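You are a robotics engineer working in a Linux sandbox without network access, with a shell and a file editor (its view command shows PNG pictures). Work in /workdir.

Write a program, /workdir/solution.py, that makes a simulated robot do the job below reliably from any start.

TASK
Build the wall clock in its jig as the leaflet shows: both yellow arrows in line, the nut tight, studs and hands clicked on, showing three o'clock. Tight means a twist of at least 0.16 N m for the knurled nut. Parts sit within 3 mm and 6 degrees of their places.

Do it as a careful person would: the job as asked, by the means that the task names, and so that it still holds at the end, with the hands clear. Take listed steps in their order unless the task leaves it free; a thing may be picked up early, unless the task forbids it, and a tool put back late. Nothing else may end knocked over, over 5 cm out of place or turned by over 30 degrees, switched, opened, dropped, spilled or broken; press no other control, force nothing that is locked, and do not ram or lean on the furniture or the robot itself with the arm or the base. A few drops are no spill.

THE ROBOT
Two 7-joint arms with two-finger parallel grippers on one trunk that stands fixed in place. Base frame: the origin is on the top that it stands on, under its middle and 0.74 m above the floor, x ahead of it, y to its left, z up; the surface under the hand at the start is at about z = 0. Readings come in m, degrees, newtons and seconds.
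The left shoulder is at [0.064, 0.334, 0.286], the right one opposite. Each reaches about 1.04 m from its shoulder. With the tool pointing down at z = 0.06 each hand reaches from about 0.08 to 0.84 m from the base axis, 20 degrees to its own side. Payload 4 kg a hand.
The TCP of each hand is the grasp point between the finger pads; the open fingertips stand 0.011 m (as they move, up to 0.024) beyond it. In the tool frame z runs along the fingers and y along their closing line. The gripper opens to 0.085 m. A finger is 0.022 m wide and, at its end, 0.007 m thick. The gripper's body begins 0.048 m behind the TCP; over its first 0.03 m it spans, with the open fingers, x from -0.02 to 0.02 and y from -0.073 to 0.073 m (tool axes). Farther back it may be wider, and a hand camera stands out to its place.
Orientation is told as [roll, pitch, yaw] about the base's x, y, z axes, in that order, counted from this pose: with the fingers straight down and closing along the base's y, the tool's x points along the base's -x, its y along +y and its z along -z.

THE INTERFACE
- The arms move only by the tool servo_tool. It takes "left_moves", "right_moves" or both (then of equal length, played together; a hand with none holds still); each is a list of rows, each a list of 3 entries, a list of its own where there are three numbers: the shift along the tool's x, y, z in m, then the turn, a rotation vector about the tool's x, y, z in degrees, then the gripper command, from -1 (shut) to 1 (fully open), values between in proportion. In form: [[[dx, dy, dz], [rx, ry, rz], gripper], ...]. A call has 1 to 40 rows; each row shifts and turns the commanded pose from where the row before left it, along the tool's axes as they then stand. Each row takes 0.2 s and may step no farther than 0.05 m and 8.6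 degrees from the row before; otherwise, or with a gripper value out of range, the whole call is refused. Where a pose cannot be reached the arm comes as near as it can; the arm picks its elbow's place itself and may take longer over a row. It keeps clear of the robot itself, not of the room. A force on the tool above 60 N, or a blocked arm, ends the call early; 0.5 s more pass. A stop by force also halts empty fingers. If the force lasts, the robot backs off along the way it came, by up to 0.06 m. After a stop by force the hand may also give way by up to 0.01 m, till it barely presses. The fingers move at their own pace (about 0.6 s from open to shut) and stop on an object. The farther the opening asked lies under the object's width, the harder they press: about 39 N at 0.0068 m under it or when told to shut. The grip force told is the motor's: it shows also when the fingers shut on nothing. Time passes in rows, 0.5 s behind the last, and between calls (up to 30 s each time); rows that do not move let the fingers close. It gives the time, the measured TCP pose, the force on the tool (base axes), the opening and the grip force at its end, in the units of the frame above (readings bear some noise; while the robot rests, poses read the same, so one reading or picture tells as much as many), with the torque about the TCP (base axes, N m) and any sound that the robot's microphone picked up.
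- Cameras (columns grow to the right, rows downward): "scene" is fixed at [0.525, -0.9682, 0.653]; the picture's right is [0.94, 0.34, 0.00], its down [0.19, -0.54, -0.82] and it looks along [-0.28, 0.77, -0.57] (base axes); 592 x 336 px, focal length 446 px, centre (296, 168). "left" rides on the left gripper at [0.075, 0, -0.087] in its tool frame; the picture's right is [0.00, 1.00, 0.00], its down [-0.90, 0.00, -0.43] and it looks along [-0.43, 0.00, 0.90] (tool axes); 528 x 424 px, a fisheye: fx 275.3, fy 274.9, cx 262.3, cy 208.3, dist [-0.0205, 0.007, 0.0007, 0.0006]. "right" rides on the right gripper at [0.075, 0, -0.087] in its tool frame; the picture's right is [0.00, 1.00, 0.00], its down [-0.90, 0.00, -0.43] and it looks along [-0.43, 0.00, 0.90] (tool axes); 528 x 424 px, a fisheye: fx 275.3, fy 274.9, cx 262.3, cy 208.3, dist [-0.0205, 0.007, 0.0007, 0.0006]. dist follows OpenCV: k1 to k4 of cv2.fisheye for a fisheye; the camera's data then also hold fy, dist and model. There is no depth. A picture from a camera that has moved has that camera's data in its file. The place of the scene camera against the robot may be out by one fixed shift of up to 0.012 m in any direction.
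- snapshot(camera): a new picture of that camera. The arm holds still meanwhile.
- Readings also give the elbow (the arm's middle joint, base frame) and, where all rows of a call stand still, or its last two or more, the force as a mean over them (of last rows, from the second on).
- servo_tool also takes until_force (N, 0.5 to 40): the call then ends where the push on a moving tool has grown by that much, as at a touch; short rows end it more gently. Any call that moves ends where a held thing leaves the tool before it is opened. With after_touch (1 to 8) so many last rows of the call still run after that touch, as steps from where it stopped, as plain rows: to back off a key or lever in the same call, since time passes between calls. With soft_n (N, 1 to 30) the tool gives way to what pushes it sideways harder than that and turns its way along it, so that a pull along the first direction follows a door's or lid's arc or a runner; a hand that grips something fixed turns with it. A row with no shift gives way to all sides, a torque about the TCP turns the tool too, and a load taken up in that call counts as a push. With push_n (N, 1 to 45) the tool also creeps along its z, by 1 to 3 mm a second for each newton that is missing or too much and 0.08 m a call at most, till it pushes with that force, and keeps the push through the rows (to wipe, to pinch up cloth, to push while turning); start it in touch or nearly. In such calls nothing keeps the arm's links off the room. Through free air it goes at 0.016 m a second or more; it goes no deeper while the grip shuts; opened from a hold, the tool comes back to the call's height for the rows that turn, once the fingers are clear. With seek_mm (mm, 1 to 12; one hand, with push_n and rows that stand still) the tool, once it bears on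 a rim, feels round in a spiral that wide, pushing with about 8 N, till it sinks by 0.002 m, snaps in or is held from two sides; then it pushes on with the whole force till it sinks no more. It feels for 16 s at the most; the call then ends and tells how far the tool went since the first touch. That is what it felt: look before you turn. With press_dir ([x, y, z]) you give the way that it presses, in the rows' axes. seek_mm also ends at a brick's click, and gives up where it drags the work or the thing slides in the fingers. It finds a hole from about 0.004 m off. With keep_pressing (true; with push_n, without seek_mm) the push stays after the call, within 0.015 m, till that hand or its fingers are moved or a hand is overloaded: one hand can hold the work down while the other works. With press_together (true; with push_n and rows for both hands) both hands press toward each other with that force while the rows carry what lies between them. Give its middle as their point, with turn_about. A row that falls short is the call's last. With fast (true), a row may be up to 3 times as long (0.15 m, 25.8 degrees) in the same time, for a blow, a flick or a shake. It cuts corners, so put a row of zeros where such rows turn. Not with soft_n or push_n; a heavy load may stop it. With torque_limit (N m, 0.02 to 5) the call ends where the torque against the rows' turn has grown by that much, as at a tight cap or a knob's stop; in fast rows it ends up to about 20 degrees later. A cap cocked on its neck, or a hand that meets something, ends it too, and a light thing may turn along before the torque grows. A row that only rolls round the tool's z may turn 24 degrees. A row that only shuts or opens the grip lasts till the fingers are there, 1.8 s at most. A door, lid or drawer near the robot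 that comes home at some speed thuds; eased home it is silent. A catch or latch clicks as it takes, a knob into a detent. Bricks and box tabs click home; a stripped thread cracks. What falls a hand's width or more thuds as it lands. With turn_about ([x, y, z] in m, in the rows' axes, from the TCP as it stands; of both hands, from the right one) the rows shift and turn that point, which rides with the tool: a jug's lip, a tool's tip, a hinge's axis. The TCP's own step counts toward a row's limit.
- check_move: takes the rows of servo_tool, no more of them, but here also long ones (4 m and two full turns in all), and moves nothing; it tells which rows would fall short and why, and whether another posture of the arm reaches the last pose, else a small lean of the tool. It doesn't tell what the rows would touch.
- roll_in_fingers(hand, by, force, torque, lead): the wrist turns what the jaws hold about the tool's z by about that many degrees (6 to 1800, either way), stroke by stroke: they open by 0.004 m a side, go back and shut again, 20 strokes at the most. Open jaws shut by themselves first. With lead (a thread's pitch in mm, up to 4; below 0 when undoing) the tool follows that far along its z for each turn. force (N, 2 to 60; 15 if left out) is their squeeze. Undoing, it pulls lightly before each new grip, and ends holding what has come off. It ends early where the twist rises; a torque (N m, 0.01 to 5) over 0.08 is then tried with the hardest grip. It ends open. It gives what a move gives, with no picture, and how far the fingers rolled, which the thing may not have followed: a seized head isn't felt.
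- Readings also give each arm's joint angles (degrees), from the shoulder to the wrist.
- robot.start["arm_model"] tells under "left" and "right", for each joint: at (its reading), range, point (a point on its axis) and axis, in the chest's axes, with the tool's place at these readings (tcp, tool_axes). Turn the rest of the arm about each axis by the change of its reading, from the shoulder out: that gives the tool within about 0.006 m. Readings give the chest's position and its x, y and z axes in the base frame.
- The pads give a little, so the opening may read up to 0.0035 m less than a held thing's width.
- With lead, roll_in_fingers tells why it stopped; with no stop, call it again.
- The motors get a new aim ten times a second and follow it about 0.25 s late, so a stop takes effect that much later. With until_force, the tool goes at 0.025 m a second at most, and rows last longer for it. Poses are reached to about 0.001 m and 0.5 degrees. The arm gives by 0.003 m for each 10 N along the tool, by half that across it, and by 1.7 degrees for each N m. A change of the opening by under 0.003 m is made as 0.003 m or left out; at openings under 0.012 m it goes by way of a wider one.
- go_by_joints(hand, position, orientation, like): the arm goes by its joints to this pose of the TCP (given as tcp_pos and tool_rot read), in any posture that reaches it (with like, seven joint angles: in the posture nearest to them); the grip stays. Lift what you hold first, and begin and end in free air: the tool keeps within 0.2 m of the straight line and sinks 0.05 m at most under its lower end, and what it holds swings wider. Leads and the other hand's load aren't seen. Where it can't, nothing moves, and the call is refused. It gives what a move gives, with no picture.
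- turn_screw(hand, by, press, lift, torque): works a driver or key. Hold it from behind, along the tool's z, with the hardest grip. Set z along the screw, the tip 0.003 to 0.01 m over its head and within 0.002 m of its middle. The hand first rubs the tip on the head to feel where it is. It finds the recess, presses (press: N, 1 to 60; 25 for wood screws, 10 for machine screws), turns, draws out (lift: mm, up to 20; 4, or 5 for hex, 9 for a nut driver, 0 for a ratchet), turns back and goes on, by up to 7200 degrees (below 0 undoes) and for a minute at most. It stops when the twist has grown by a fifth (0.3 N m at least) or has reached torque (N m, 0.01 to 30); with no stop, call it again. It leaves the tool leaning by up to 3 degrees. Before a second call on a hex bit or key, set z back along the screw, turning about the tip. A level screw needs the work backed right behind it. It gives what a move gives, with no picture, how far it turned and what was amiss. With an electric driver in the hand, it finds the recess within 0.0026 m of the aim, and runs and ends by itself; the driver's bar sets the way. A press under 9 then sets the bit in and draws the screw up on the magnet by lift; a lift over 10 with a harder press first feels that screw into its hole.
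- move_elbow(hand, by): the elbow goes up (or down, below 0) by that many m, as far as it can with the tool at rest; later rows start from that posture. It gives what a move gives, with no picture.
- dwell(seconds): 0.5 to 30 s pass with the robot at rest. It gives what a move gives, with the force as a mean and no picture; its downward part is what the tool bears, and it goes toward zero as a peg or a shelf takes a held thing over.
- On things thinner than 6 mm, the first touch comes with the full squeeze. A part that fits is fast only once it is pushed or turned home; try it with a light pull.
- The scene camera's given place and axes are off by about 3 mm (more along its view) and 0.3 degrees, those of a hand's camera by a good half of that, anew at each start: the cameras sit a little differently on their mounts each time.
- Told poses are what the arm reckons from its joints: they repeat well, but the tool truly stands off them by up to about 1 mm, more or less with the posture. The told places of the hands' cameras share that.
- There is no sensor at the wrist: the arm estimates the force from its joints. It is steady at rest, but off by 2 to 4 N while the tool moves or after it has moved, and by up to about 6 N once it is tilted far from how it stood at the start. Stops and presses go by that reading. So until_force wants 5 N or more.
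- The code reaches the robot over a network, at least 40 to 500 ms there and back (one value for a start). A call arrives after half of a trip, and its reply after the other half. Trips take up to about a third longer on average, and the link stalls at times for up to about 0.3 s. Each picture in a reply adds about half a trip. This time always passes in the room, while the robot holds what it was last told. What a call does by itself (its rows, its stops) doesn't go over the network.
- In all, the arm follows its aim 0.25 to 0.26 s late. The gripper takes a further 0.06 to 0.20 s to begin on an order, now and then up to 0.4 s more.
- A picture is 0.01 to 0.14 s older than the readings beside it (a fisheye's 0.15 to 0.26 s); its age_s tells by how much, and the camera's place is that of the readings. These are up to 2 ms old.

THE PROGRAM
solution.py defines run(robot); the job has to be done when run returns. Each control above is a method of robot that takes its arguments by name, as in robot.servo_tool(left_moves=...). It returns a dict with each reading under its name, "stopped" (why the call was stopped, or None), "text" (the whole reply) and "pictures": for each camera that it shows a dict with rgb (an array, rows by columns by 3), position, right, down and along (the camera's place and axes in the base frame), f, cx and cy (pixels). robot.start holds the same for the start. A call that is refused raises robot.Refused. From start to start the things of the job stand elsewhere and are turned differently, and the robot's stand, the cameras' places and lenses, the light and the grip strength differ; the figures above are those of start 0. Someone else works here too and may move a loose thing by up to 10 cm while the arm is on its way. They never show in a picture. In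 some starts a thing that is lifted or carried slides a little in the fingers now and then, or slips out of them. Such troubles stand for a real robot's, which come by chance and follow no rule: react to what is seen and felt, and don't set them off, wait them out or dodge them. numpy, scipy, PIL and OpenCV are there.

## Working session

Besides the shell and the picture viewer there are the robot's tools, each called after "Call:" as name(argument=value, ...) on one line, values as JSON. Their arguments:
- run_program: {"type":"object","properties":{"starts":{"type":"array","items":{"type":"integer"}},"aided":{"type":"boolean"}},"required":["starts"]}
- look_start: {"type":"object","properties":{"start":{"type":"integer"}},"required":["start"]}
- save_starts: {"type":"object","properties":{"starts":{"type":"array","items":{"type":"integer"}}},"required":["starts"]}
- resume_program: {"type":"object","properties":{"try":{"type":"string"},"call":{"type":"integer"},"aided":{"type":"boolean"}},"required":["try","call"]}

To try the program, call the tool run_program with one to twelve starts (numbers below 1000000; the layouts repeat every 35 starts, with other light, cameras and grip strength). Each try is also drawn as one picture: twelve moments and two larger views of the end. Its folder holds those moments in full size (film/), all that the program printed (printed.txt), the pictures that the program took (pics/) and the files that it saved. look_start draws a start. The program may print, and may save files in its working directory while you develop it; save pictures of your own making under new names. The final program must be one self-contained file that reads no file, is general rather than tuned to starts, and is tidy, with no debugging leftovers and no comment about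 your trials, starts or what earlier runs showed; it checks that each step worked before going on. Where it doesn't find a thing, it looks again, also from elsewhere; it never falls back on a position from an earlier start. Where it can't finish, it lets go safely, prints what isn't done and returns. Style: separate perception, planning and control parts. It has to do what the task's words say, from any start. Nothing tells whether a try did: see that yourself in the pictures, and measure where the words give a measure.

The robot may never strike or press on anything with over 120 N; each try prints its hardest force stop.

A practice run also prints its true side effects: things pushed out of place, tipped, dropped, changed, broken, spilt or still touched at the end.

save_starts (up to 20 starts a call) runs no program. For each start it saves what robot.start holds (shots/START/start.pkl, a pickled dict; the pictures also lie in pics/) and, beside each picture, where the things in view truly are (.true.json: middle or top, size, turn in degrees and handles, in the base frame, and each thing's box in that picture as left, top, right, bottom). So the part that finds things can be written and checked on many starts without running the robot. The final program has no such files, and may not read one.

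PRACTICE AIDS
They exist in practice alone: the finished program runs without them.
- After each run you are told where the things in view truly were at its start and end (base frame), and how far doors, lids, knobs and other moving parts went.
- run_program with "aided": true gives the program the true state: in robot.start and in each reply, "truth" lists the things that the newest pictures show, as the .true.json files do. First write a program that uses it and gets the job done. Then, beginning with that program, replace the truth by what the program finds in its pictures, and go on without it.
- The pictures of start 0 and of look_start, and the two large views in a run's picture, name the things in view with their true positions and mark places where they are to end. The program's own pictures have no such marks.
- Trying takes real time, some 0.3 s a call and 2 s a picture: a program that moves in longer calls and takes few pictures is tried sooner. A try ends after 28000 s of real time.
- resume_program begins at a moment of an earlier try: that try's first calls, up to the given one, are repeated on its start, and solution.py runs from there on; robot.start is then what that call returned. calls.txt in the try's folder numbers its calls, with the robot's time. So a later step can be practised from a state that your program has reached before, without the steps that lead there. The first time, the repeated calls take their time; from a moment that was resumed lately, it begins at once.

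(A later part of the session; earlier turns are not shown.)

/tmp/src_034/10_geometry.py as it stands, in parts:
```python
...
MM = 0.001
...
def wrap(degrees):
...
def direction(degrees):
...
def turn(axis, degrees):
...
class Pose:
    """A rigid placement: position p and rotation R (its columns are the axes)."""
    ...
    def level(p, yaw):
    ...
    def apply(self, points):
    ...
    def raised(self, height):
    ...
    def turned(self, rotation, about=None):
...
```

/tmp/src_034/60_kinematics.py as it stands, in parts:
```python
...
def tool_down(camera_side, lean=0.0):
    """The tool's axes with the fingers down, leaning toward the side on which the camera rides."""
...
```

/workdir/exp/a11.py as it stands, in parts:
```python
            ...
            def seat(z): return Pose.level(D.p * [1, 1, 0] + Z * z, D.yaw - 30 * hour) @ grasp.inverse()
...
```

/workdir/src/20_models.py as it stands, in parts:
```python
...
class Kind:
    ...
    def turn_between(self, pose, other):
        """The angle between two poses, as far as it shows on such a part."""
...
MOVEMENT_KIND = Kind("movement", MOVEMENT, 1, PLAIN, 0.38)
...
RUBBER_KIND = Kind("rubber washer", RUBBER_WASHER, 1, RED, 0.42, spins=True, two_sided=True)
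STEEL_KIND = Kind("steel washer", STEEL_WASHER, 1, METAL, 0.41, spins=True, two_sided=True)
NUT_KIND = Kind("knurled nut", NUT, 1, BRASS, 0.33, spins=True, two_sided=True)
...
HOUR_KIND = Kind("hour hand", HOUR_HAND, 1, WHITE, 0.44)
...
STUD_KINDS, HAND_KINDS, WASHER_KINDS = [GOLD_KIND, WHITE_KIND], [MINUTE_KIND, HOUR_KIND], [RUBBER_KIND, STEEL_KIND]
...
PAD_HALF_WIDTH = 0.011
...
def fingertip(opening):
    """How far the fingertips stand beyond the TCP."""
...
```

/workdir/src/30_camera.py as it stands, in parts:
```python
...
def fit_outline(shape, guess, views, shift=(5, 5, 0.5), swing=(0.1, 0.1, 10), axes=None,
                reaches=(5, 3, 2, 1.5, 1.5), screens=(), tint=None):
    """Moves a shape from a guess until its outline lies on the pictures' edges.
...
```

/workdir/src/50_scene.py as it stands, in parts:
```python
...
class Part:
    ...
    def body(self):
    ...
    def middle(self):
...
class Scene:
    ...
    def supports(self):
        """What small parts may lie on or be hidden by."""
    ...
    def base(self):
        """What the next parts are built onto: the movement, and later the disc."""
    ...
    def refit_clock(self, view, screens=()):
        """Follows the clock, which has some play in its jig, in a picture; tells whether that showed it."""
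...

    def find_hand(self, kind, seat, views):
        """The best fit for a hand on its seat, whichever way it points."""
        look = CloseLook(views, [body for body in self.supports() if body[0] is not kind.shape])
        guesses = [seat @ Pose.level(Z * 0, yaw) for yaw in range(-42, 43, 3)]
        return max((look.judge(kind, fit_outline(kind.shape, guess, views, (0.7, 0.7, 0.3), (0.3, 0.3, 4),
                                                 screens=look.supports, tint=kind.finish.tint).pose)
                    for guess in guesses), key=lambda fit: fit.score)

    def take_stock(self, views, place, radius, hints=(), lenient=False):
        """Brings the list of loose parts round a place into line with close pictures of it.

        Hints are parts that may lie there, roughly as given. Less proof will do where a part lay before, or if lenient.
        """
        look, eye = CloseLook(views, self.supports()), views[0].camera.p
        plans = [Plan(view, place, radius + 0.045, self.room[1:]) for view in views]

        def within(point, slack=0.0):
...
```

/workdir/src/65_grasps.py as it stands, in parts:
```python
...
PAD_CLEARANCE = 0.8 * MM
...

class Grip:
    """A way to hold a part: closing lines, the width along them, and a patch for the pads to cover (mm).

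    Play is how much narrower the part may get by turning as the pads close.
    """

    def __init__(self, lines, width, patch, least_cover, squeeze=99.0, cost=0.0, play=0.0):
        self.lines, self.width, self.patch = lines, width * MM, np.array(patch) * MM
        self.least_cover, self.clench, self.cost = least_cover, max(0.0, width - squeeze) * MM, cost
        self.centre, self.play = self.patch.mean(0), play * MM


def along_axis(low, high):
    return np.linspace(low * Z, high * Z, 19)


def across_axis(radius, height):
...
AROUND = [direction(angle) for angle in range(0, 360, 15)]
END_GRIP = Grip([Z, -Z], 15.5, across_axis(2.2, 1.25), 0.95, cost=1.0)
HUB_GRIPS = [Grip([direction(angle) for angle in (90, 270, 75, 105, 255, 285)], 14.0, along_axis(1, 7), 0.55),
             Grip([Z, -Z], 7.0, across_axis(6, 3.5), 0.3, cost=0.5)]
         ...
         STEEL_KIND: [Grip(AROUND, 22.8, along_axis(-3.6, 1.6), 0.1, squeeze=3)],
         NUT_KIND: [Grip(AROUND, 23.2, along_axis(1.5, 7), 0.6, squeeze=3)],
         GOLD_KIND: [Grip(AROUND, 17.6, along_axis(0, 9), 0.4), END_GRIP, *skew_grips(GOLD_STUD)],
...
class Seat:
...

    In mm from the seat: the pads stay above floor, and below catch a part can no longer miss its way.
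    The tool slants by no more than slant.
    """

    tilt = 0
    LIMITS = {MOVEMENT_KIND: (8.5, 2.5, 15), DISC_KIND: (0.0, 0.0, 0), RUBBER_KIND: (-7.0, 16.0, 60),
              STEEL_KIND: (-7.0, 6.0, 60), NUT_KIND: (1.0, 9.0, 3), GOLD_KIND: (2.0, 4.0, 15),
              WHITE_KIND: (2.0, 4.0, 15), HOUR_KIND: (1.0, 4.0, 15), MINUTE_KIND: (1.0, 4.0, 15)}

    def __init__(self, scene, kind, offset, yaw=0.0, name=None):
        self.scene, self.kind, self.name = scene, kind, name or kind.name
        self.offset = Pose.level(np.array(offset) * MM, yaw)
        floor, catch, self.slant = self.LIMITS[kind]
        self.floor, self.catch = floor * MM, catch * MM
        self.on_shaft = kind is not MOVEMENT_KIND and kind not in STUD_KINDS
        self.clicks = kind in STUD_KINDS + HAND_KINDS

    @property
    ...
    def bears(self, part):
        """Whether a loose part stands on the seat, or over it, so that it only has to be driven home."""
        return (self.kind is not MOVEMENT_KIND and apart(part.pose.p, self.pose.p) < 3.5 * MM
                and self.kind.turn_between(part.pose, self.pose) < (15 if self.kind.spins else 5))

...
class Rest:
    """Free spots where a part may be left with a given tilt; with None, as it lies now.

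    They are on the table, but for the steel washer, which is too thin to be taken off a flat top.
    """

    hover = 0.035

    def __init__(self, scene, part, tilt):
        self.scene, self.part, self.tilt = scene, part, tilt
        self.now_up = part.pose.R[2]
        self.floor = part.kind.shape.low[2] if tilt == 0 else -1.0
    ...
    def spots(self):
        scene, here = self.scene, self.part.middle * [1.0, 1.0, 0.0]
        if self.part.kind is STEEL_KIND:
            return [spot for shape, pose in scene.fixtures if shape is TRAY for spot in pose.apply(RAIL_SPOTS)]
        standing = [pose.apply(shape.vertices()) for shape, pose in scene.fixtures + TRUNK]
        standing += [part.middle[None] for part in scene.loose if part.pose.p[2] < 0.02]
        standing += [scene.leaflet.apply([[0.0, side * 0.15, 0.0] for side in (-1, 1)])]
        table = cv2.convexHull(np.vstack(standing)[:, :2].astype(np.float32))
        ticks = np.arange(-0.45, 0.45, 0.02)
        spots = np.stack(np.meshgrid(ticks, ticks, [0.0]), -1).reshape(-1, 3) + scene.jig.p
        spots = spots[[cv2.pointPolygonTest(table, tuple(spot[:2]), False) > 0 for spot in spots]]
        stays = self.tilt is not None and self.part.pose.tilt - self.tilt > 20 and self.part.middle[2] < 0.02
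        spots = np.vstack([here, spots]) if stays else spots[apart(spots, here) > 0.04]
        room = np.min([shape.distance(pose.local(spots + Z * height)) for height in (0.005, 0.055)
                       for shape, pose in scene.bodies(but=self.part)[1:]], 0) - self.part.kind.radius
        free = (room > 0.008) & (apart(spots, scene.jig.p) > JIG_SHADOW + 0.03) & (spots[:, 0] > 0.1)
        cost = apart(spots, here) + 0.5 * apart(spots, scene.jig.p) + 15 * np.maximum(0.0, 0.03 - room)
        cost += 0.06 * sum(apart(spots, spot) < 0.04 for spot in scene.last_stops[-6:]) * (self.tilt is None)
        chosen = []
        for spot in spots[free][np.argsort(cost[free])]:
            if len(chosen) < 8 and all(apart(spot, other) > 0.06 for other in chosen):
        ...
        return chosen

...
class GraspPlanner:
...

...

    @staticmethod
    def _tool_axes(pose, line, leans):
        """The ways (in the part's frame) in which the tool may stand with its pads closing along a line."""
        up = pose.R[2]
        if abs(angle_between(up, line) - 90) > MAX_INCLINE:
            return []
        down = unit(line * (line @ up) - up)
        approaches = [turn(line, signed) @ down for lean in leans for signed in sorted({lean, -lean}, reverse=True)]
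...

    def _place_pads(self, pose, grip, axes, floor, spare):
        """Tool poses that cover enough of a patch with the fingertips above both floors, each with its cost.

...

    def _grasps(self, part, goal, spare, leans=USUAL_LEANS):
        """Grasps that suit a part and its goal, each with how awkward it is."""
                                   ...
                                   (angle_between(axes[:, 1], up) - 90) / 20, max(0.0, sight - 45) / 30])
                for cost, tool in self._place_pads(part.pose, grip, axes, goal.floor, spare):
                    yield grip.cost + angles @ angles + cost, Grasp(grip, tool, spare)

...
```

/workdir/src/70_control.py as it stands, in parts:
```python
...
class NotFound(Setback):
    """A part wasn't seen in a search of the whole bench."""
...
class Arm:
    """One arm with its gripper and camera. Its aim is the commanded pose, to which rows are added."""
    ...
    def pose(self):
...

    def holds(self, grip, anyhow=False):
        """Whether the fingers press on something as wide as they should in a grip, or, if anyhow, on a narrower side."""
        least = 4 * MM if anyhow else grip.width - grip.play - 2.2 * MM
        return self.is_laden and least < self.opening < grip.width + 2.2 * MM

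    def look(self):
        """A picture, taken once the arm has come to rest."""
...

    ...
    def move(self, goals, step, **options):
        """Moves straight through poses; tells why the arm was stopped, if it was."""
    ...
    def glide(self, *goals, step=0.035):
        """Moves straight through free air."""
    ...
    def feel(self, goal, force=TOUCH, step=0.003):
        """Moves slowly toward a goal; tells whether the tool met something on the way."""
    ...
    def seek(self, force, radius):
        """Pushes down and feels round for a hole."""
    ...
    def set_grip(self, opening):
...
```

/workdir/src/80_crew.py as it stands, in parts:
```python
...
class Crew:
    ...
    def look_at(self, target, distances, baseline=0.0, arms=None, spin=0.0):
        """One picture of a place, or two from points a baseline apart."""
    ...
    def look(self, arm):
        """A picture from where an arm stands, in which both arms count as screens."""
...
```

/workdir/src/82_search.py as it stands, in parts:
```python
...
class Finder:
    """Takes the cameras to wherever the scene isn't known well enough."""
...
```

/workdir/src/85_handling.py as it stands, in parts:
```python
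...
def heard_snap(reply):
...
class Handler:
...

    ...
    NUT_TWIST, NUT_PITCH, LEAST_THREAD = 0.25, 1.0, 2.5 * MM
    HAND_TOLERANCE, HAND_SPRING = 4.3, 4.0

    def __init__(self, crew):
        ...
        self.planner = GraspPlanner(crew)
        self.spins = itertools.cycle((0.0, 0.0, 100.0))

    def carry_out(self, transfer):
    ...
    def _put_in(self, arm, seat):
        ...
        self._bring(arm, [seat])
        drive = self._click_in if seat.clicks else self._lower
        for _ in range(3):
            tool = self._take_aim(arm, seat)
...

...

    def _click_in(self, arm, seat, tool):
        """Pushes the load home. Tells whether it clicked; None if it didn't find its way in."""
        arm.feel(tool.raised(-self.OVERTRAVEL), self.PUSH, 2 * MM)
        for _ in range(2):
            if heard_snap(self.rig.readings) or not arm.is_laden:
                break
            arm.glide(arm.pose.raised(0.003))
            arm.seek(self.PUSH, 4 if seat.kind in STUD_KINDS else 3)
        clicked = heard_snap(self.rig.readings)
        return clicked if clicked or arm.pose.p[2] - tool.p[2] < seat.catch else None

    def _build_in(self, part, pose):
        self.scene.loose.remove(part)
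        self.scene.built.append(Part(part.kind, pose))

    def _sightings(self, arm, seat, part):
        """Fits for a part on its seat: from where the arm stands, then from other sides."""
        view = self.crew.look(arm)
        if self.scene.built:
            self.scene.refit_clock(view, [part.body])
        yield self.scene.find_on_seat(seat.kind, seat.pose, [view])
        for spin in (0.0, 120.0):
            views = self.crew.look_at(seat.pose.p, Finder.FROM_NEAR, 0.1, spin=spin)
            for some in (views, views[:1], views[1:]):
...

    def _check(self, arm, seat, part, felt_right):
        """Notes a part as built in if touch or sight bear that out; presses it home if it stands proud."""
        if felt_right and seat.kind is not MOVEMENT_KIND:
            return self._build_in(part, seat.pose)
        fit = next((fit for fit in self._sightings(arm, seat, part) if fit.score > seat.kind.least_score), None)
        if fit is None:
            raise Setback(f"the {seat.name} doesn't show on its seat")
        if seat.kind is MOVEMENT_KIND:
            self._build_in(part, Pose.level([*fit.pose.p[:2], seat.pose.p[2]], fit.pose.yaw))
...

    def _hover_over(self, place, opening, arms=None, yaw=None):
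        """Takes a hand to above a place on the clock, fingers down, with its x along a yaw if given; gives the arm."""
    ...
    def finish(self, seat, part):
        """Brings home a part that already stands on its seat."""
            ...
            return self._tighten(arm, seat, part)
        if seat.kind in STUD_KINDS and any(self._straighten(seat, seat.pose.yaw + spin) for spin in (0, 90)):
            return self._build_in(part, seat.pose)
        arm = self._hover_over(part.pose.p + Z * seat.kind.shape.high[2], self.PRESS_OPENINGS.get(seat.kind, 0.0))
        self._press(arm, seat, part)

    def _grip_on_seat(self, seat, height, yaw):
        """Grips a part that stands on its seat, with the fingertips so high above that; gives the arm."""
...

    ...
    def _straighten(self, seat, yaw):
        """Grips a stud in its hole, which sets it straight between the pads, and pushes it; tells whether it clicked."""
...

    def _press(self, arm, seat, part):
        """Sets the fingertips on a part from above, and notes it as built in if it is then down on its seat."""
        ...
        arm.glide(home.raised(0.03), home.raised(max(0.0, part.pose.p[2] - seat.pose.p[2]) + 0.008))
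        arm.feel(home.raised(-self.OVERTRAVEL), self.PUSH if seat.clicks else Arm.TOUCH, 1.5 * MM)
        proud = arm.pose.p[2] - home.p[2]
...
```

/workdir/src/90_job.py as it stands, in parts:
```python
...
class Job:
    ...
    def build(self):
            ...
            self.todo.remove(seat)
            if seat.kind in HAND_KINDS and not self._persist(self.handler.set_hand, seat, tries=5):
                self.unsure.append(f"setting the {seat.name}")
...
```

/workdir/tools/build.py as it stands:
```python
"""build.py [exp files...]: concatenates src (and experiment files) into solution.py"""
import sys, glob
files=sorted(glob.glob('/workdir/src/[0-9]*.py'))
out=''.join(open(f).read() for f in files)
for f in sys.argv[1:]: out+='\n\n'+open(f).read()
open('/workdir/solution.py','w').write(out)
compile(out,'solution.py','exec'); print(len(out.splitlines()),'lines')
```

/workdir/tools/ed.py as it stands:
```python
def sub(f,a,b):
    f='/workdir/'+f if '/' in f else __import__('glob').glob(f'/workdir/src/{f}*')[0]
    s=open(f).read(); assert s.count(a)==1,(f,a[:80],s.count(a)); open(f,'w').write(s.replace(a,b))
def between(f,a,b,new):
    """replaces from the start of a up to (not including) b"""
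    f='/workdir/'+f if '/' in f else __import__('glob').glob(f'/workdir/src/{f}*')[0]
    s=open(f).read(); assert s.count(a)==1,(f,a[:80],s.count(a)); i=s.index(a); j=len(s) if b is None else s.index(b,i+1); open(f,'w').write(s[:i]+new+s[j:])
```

```bash
cd /workdir && cat > /tmp/e.py <<'E'
exec(open('/workdir/tools/ed.py').read())
between('65','class Grip:','def along_axis','''class Grip:
    """A way to hold a part: closing lines, the width along them, and a patch for the pads to cover (mm).

    Play is how much narrower the part may get by turning as the pads close, and slack how much less or more than
    its width the opening may read. With no least cover, only the pads' corners hold the part.
    """

    def __init__(self, lines, width, patch, least_cover, squeeze=99.0, cost=0.0, play=0.0, slack=(2.2, 2.2)):
        self.lines, self.width, self.patch = lines, width * MM, np.array(patch) * MM
        self.least_cover, self.clench, self.cost = least_cover, max(0.0, width - squeeze) * MM, cost
        self.centre, self.play = self.patch.mean(0), play * MM
        self.readings = (width - play - slack[0]) * MM, (width + slack[1]) * MM


''')
between('65','HUB_GRIPS = [','         NUT_KIND: [Grip','''HUB_GRIPS = [Grip([direction(angle) for angle in (90, 270, 75, 105, 255, 285)], 14.0, along_axis(1, 7), 0.55,
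                  slack=(2.2, 1.0)),
             Grip([Z, -Z], 7.0, across_axis(6, 3.5), 0.3, cost=0.5)]
GRIPS = {MOVEMENT_KIND: [Grip(AROUND[::6], 55.6, along_axis(8, 16), 0.75, squeeze=18)],
         RUBBER_KIND: [Grip(AROUND, 26.0, along_axis(-3, 2), 0.3, squeeze=3, slack=(4.0, 2.2)),
                       Grip(AROUND, 26.0, along_axis(0, 2), None, squeeze=6, cost=4.0, slack=(7.0, 2.2))],
         STEEL_KIND: [Grip(AROUND, 22.8, along_axis(-3.6, 1.6), 0.3, squeeze=3),
                      Grip(AROUND, 22.8, along_axis(0, 1.6), None, squeeze=4.5, cost=4.0, slack=(3.0, 2.2))],
''')
sub('65','''    def _grasps(self, part, goal, spare''','''    @staticmethod
    def _place_corners(grip, axes):
        """The tool's pose, if it leans enough, in which the pads' lower corners stand beside a flat washer's middle."""
        tip = Z * PAD_CLEARANCE + axes[:, 0] * np.sign(axes[2, 0]) * PAD_HALF_WIDTH
        return [(0.0, Pose(tip - axes[:, 2] * fingertip(grip.width), axes))] if abs(axes[2, 0]) > 0.7 else []

    def _grasps(self, part, goal, spare''')
sub('65','''                for cost, tool in self._place_pads(part.pose, grip, axes, goal.floor, spare):
''','''                for cost, tool in (self._place_pads(part.pose, grip, axes, goal.floor, spare) if grip.least_cover
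                                   else self._place_corners(grip, axes)):
''')
sub('65','''but for the steel washer, which is too thin to be taken off a flat top.''','''but for the washers, which are hard to take off a flat top.''')
sub('65','''        if self.part.kind is STEEL_KIND:
            return [spot''','''        if self.part.kind in WASHER_KINDS:
            return [spot''')
sub('65','''HOUR_KIND: (1.0, 4.0, 15), MINUTE''','''HOUR_KIND: (1.0, 9.0, 15), MINUTE''')
sub('65','''                and self.kind.turn_between(part.pose, self.pose) < (15 if self.kind.spins else 5))''','''                and self.kind.turn_between(part.pose, self.pose) < (15 if self.kind.spins else 40)
                and (self.kind.spins or part.pose.tilt < 15))''')
sub('65','''        self.clicks = kind in STUD_KINDS + HAND_KINDS
''','')
between('70','    def holds(self, grip','    def look(self)','''    def holds(self, grip, anyhow=False):
        """Whether the fingers press on something as wide as they should in a grip, or, if anyhow, on some other side."""
        least, most = (4 * MM, grip.width + 2.2 * MM) if anyhow else grip.readings
        return self.is_laden and least < self.opening < most

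''')
between('50','    def find_hand(','    def take_stock(','''    def find_hand(self, kind, seat, views):
        """The best fit for a hand on its seat, whichever way it points."""
        screens = [body for body in self.supports() if body[0] is not kind.shape]
        return max((fit_outline(kind.shape, seat @ Pose.level(Z * lift * MM, yaw), views, (0.7, 0.7, 0.7), (0.3, 0.3, 4),
                                screens=screens, tint=kind.finish.tint)
                    for yaw in range(-42, 43, 3) for lift in ((0.5, 7) if kind is HOUR_KIND else (0.5,))),
                   key=lambda fit: fit.score)

''')
sub('85','''    HAND_TOLERANCE, HAND_SPRING = 4.3, 4.0
''','''    SHORT_OF_CLICK, HAND_TOLERANCE, HAND_IN_SIGHT = 2 * MM, 4.5, 0.55
''')
sub('85','''        drive = self._click_in if seat.clicks else self._lower
''','''        drive = self._click_in if seat.kind in STUD_KINDS else self._slip_on if seat.kind in HAND_KINDS else self._lower
''')
between('85','    def _click_in(','    def _build_in(','''    def _click_in(self, arm, seat, tool):
        """Pushes a stud home. Tells whether it clicked; None if it didn't find its way in."""
        arm.feel(tool.raised(-self.OVERTRAVEL), self.PUSH, 2 * MM)
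        for _ in range(2):
            if heard_snap(self.rig.readings) or not arm.is_laden:
                break
            arm.glide(arm.pose.raised(0.003))
            arm.seek(self.PUSH, 4)
        clicked = heard_snap(self.rig.readings)
        return clicked if clicked or arm.pose.p[2] - tool.p[2] < seat.catch else None

    def _slip_on(self, arm, seat, tool):
        """Sets a hand onto the shaft, where it can still be turned. Tells whether it stayed held; None if it didn't go on."""
        arm.feel(tool.raised(self.SHORT_OF_CLICK), self.PUSH, 2 * MM)
        for seeks in range(3):
            if arm.pose.p[2] - tool.p[2] < seat.catch or not arm.is_laden:
                return arm.is_laden
            if seeks < 2:
                arm.glide(arm.pose.raised(0.003))
                arm.seek(Arm.TOUCH, 3)
        return None

''')
between('85','    def _check(','        fit = next((fit','''    def _check(self, arm, seat, part, felt_right):
        """Notes a part as built in if touch or sight bear that out; brings it home if it may stand proud."""
        if felt_right and seat.kind in (RUBBER_KIND, *HAND_KINDS):
            part.pose = seat.pose.raised(seat.catch)
            return self.finish(seat, part)
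        if felt_right and seat.kind is not MOVEMENT_KIND:
            return self._build_in(part, seat.pose)
''')
sub('85','''        if seat.kind in STUD_KINDS and any(self._straighten(seat, seat.pose.yaw + spin) for spin in (0, 90)):
            return self._build_in(part, seat.pose)
''','''        if seat.kind in STUD_KINDS and any(self._drive_home(seat, 7 * MM, seat.pose.yaw + spin) for spin in (0, 90)):
            return self._build_in(part, seat.pose)
        if seat.kind in HAND_KINDS and self._turn_home(seat, self._read_hand(seat, part) or 0.0):
            return self._build_in(part, seat.pose)
''')
between('85','    def _grip_on_seat(','    def _press(','''    def _drive_home(self, seat, height, yaw, swing=0.0):
        """Grips a part so high over its seat, which sets it straight, turns and pushes it; tells whether it clicked."""
        grip = GRIPS[seat.kind][0]
        arm = self._hover_over(seat.pose.p + Z * height, grip.width + 0.01, yaw=yaw)
        tool = Pose(seat.pose.p + Z * (height + fingertip(grip.width)), tool_down(arm.pose.yaw))
        arm.glide(tool.raised(0.03), tool.raised(0.012))
        arm.feel(tool)
        arm.set_grip(0.0)
        if arm.holds(grip):
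            arm.move([arm.aim.turned(turn(Z, swing), arm.aim.p)], 0.01)
            arm.feel(arm.aim.raised(-self.OVERTRAVEL), self.PUSH, 2 * MM)
        clicked = heard_snap(self.rig.readings)
        arm.set_grip(grip.width + 0.01)
        arm.glide(arm.aim.raised(0.04))
        return clicked

    def _read_hand(self, seat, hand):
        """By how many degrees a hand on the shaft is off its hour; None if it doesn't show from any side."""
        for spin in (0.0, 120.0, 120.0):
            views = self.crew.look_at(seat.pose.apply(X * 0.015), Finder.FROM_NEAR, spin=spin)
            self.scene.refit_clock(views[0], [hand.body] if hand in self.scene.loose else [])
            fit = self.scene.find_hand(seat.kind, seat.pose, views)
            if fit.score > self.HAND_IN_SIGHT:
                hand.pose = fit.pose
                return wrap(fit.pose.yaw - seat.pose.yaw) + wrap(self.scene.base.pose.yaw - self.scene.jig.yaw) / 2
        return None

    def _turn_home(self, seat, error):
        return self._drive_home(seat, 2.5 * MM, seat.pose.yaw + error, -error)

    def set_hand(self, seat):
        """Looks where a hand that was clicked on points, and turns it if need be; tells whether it is right."""
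        error = self._read_hand(seat, next(part for part in self.scene.built if part.kind is seat.kind))
        if error is None:
            raise NotFound(f"the {seat.name} doesn't show on the shaft")
        if abs(error) > self.HAND_TOLERANCE:
            self._turn_home(seat, error)
        return abs(error) <= self.HAND_TOLERANCE

''')
sub('85','''self.PUSH if seat.clicks else Arm.TOUCH, 1.5 * MM)''','''self.PUSH, 1.5 * MM)''')
sub('85','''        self.spins = itertools.cycle((0.0, 0.0, 100.0))
''','')
sub('90','self.handler.set_hand, seat, tries=5','self.handler.set_hand, seat, tries=3')
E
python3 /tmp/e.py; sed -i "s/^trace(Handler, '_straighten'.*/trace(Handler, '_drive_home', None, lambda r, s, seat, h, yaw, swing=0: f'> drive home {r} swing {swing:.1f}')/" exp/dev.py; grep -n 'clicks\|_draw_back\|_grip_on_seat\|_straighten\|_turn_hub' src/* tools/*.py exp/dev.py | cut -c1-140; grep -n -B2 -A14 'def hand_probes' src/*.py; cat tools/smoke.py | head -30
```

```text
src/60_kinematics.py-164-
src/60_kinematics.py-165-
src/60_kinematics.py:166:def hand_probes(opening, margin, closing=0.0):
src/60_kinematics.py-167-    """Points on the hand's surface (tool frame), grown by a margin, with the pads swept inward by closing (mm)."""
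src/60_kinematics.py-168-    return _hand_probes(round(opening / MM), margin, closing)
src/60_kinematics.py-169-
src/60_kinematics.py-170-
src/60_kinematics.py-171-def touches(points, bodies, radius=0.0):
src/60_kinematics.py-172-    """Whether any point comes within the radius of any body (shape, pose)."""
src/60_kinematics.py-173-    middle = points.mean(0)
src/60_kinematics.py-174-    spread = np.linalg.norm(points - middle, axis=1).max() + radius
src/60_kinematics.py-175-    for shape, pose in bodies:
src/60_kinematics.py-176-        centre = pose.local(middle)
src/60_kinematics.py-177-        if (centre < shape.low - spread).any() or (centre > shape.high + spread).any():
src/60_kinematics.py-178-            continue
src/60_kinematics.py-179-        local = pose.local(points)
src/60_kinematics.py-180-        near = local[((local > shape.low - radius) & (local < shape.high + radius)).all(1)]
import sys,os
src=open('/workdir/tools/sim.py').read()
a,b=src.split("for i in sys.argv[1:]:")
exec(a); os.makedirs('/tmp/smoke',exist_ok=True); os.chdir('/tmp/smoke'); P=print
for f in ('rec','dev'): exec(compile(open(f'/workdir/exp/{f}.py').read(),f,'exec'))
_rep=Fake.rep
Fake.rep=lambda s,**k:{**_rep(s,**k),'pictures':{h:dict(p) for h,p in s.start['pictures'].items()}}
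r='021_start9'; d,sc0=scene_of(r); _i=Job.__init__
def ini(job,robot):
    _i(job,robot); sc=job.scene; sc.__dict__.update(sc0.__dict__)
    sc.loose+=[Part(KK[n],Pose(p,Rr),tr) for n,p,Rr,tr in out[r][0] if n!='disc']
    job.todo=job.todo[:6]; job.finder.find_jig=lambda:True
Job.__init__=ini; Finder._widen=lambda *a:False; Finder._comb=lambda *a:None
run(Fake(9)); P(os.popen("grep -v '^ ' log.txt | cut -c1-200 | tail -12").read())
```

```bash
cd /workdir && python3 tools/build.py exp/rec.py exp/dev.py && wc -l solution.py src/*.py && OMP_NUM_THREADS=1 timeout 500 python3 tools/smoke.py 2>&1 | tail -20
```

```text
3192 lines
  3192 solution.py
   272 src/10_geometry.py
   210 src/20_models.py
   175 src/30_camera.py
   269 src/40_finding.py
   304 src/50_scene.py
   323 src/60_kinematics.py
   519 src/65_grasps.py
   181 src/70_control.py
   141 src/80_crew.py
   158 src/82_search.py
   431 src/85_handling.py
   111 src/90_job.py
  6286 total
> refit v0151 True disc@[ 0. -0. 52.] tilt 0 yaw -0.0 tr 1.00 cpu 0.0
> refit v0154 True disc@[ 0. -0. 52.] tilt 0 yaw -0.0 tr 1.00 cpu 0.0
> refit v0157 True disc@[ 0. -0. 52.] tilt 0 yaw -0.0 tr 1.00 cpu 0.0
> refit v0160 True disc@[ 0. -0. 52.] tilt 0 yaw -0.0 tr 1.00 cpu 0.0
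> refit v0165 True disc@[ 0. -0. 52.] tilt 0 yaw -0.0 tr 1.00 cpu 0.0
== stud at 12 t=464 call 165
> move gold stud@[ 247.5 -243.2    6.5] tilt 0 yaw -158.8 tr 0.76 -> stud at 12 right cost 1.2 slant 0 spare 6.0 w 17.6
> confirm v0173 True gold stud@[ 247.5 -243.2    6.5] tilt 0 yaw -158.8 tr 0.76 cpu 0.0
> load v0181 gold stud score 1.00 shift [0. 0. 0.] turn [0. 0. 0.]
> refit v0181 True disc@[ 0. -0. 52.] tilt 0 yaw -0.0 tr 1.00 cpu 0.0
!! The clock is built. (call 188)
!! END 510.75728554208644 cpu 15.841739174 MB 113
```

```bash
cd /workdir && cat src/90_job.py
```

```text
# ======================================================================================
# The job
# ======================================================================================

class Job:
    """The leaflet's steps, each one tried until it has been seen or felt to work."""

    def __init__(self, robot):
        self.scene = Scene()
        self.crew = Crew(Rig(robot), self.scene)
        self.finder, self.handler = Finder(self.crew), Handler(self.crew)
        self.todo, self.unsure = leaflet_steps(self.scene), []

    def _persist(self, move, *arguments, tries=16):
        """Repeats a move until it tells that its step is done, getting clear after each setback; tells whether it is."""
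        troubled = False
        while tries > 0:
            try:
                if troubled:
                    self.handler.recover()
                    troubled = False
                if move(*arguments):
                    return True
                tries -= 1
            except Setback as setback:
                print(f"Setback: {setback}.")
                tries, troubled = tries - setback.weight, True
        with contextlib.suppress(Setback):
            self.handler.recover()
        return False

    def _carry(self, errands, arms=None):
        """Does the first errand that a hand can do; tells whether there was one."""
        transfer = self.handler.planner.transfer(errands, arms)
        if transfer is not None:
            self.handler.carry_out(transfer)
        return transfer is not None

    def _put_in(self, parts, seat):
        """Takes one of some parts to a seat; the nut by the right hand if can be, which also tightens it."""
        errands = [(part, seat) for part in parts]
        return (seat.kind is NUT_KIND and self._carry(errands, [self.crew.right])) or self._carry(errands)

    def _set_aside(self, parts):
        """Moves one of some parts to a freer spot, if possible one that gets nearer to upright by that."""
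        errands = [(part, rest) for part in parts for rest in ways_to_rest(self.scene, part)]
        return self._carry(sorted(errands, key=lambda errand: errand[1].tilt is None))

    def _shove(self, parts):
        return any(map(self.handler.shove, parts))

    def _take_a_way(self, ways, part):
        """Takes the first way that is open, beginning further down the list the more a part was tried in vain."""
        first = self.scene.failures_at(part) // 2 % len(ways)
        return any(way(*arguments) for way, *arguments in ways[first:] + ways[:first])

    def _clear_jig(self):
        """Takes one stray part from where the disc would cover it; tells whether none is left that can be moved."""
        self.finder.refresh()
        strays = [part for part in self.scene.loose if part.kind not in (MOVEMENT_KIND, DISC_KIND)
                  and apart(part.middle, self.scene.jig.p) < JIG_SHADOW]
        return not strays or not self._take_a_way([(self._set_aside, strays), (self._shove, strays)], strays[0])

    def _install(self, seat):
        """Makes one move toward filling a seat; tells whether it is filled."""
        parts, built = self.finder.parts(seat.kind), len(self.scene.built)
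        seated = next(filter(seat.bears, parts), None)
        neighbours = [part for part in self.scene.loose
                      if part.kind is not DISC_KIND and 0 < apart(part.middle, parts[0].middle) < 0.07]
        detours = [(way, some) for some in ((neighbours, parts) if seat.kind is STEEL_KIND else (parts, neighbours))
                   for way in (self._set_aside, self._shove)]
        if seat.kind is DISC_KIND:
            DiscCarrier(self.crew).carry(parts[0], seat)
        elif seated is not None:
            self.handler.finish(seat, seated)
        elif not self._take_a_way([(self._put_in, parts, seat), *detours], parts[0]):
            parts[0].measured = False
            raise Setback(f"no hand gets at the {seat.kind.name}")
        return len(self.scene.built) > built

    def build(self):
        """Goes through the leaflet's steps for as long as they work out."""
        if not (self._persist(self.finder.find_jig) and self._persist(self.finder.take_inventory)):
            return
        for seat in list(self.todo):
            if seat.kind in (MOVEMENT_KIND, DISC_KIND):
                self.finder.look_into_nooks(SMALL_KINDS)
                self._persist(self._clear_jig)
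            if not self._persist(self._install, seat):
                return
            self.todo.remove(seat)
            if seat.kind in HAND_KINDS and not self._persist(self.handler.set_hand, seat, tries=3):
                self.unsure.append(f"setting the {seat.name}")

    def withdraw(self):
        """Sets down what the hands hold and takes them clear of the work."""
        for step in (self.handler.recover, *(functools.partial(self.crew.park, arm) for arm in self.crew.arms())):
            try:
                step()
            except Setback as setback:
                print(f"Setback: {setback}.")


def run(robot):
    job = Job(robot)
    job.build()
    job.withdraw()
    undone = job.unsure + [seat.name for seat in job.todo]
    print(f"Not done: {', '.join(undone)}." if undone else "The clock is built.")
```

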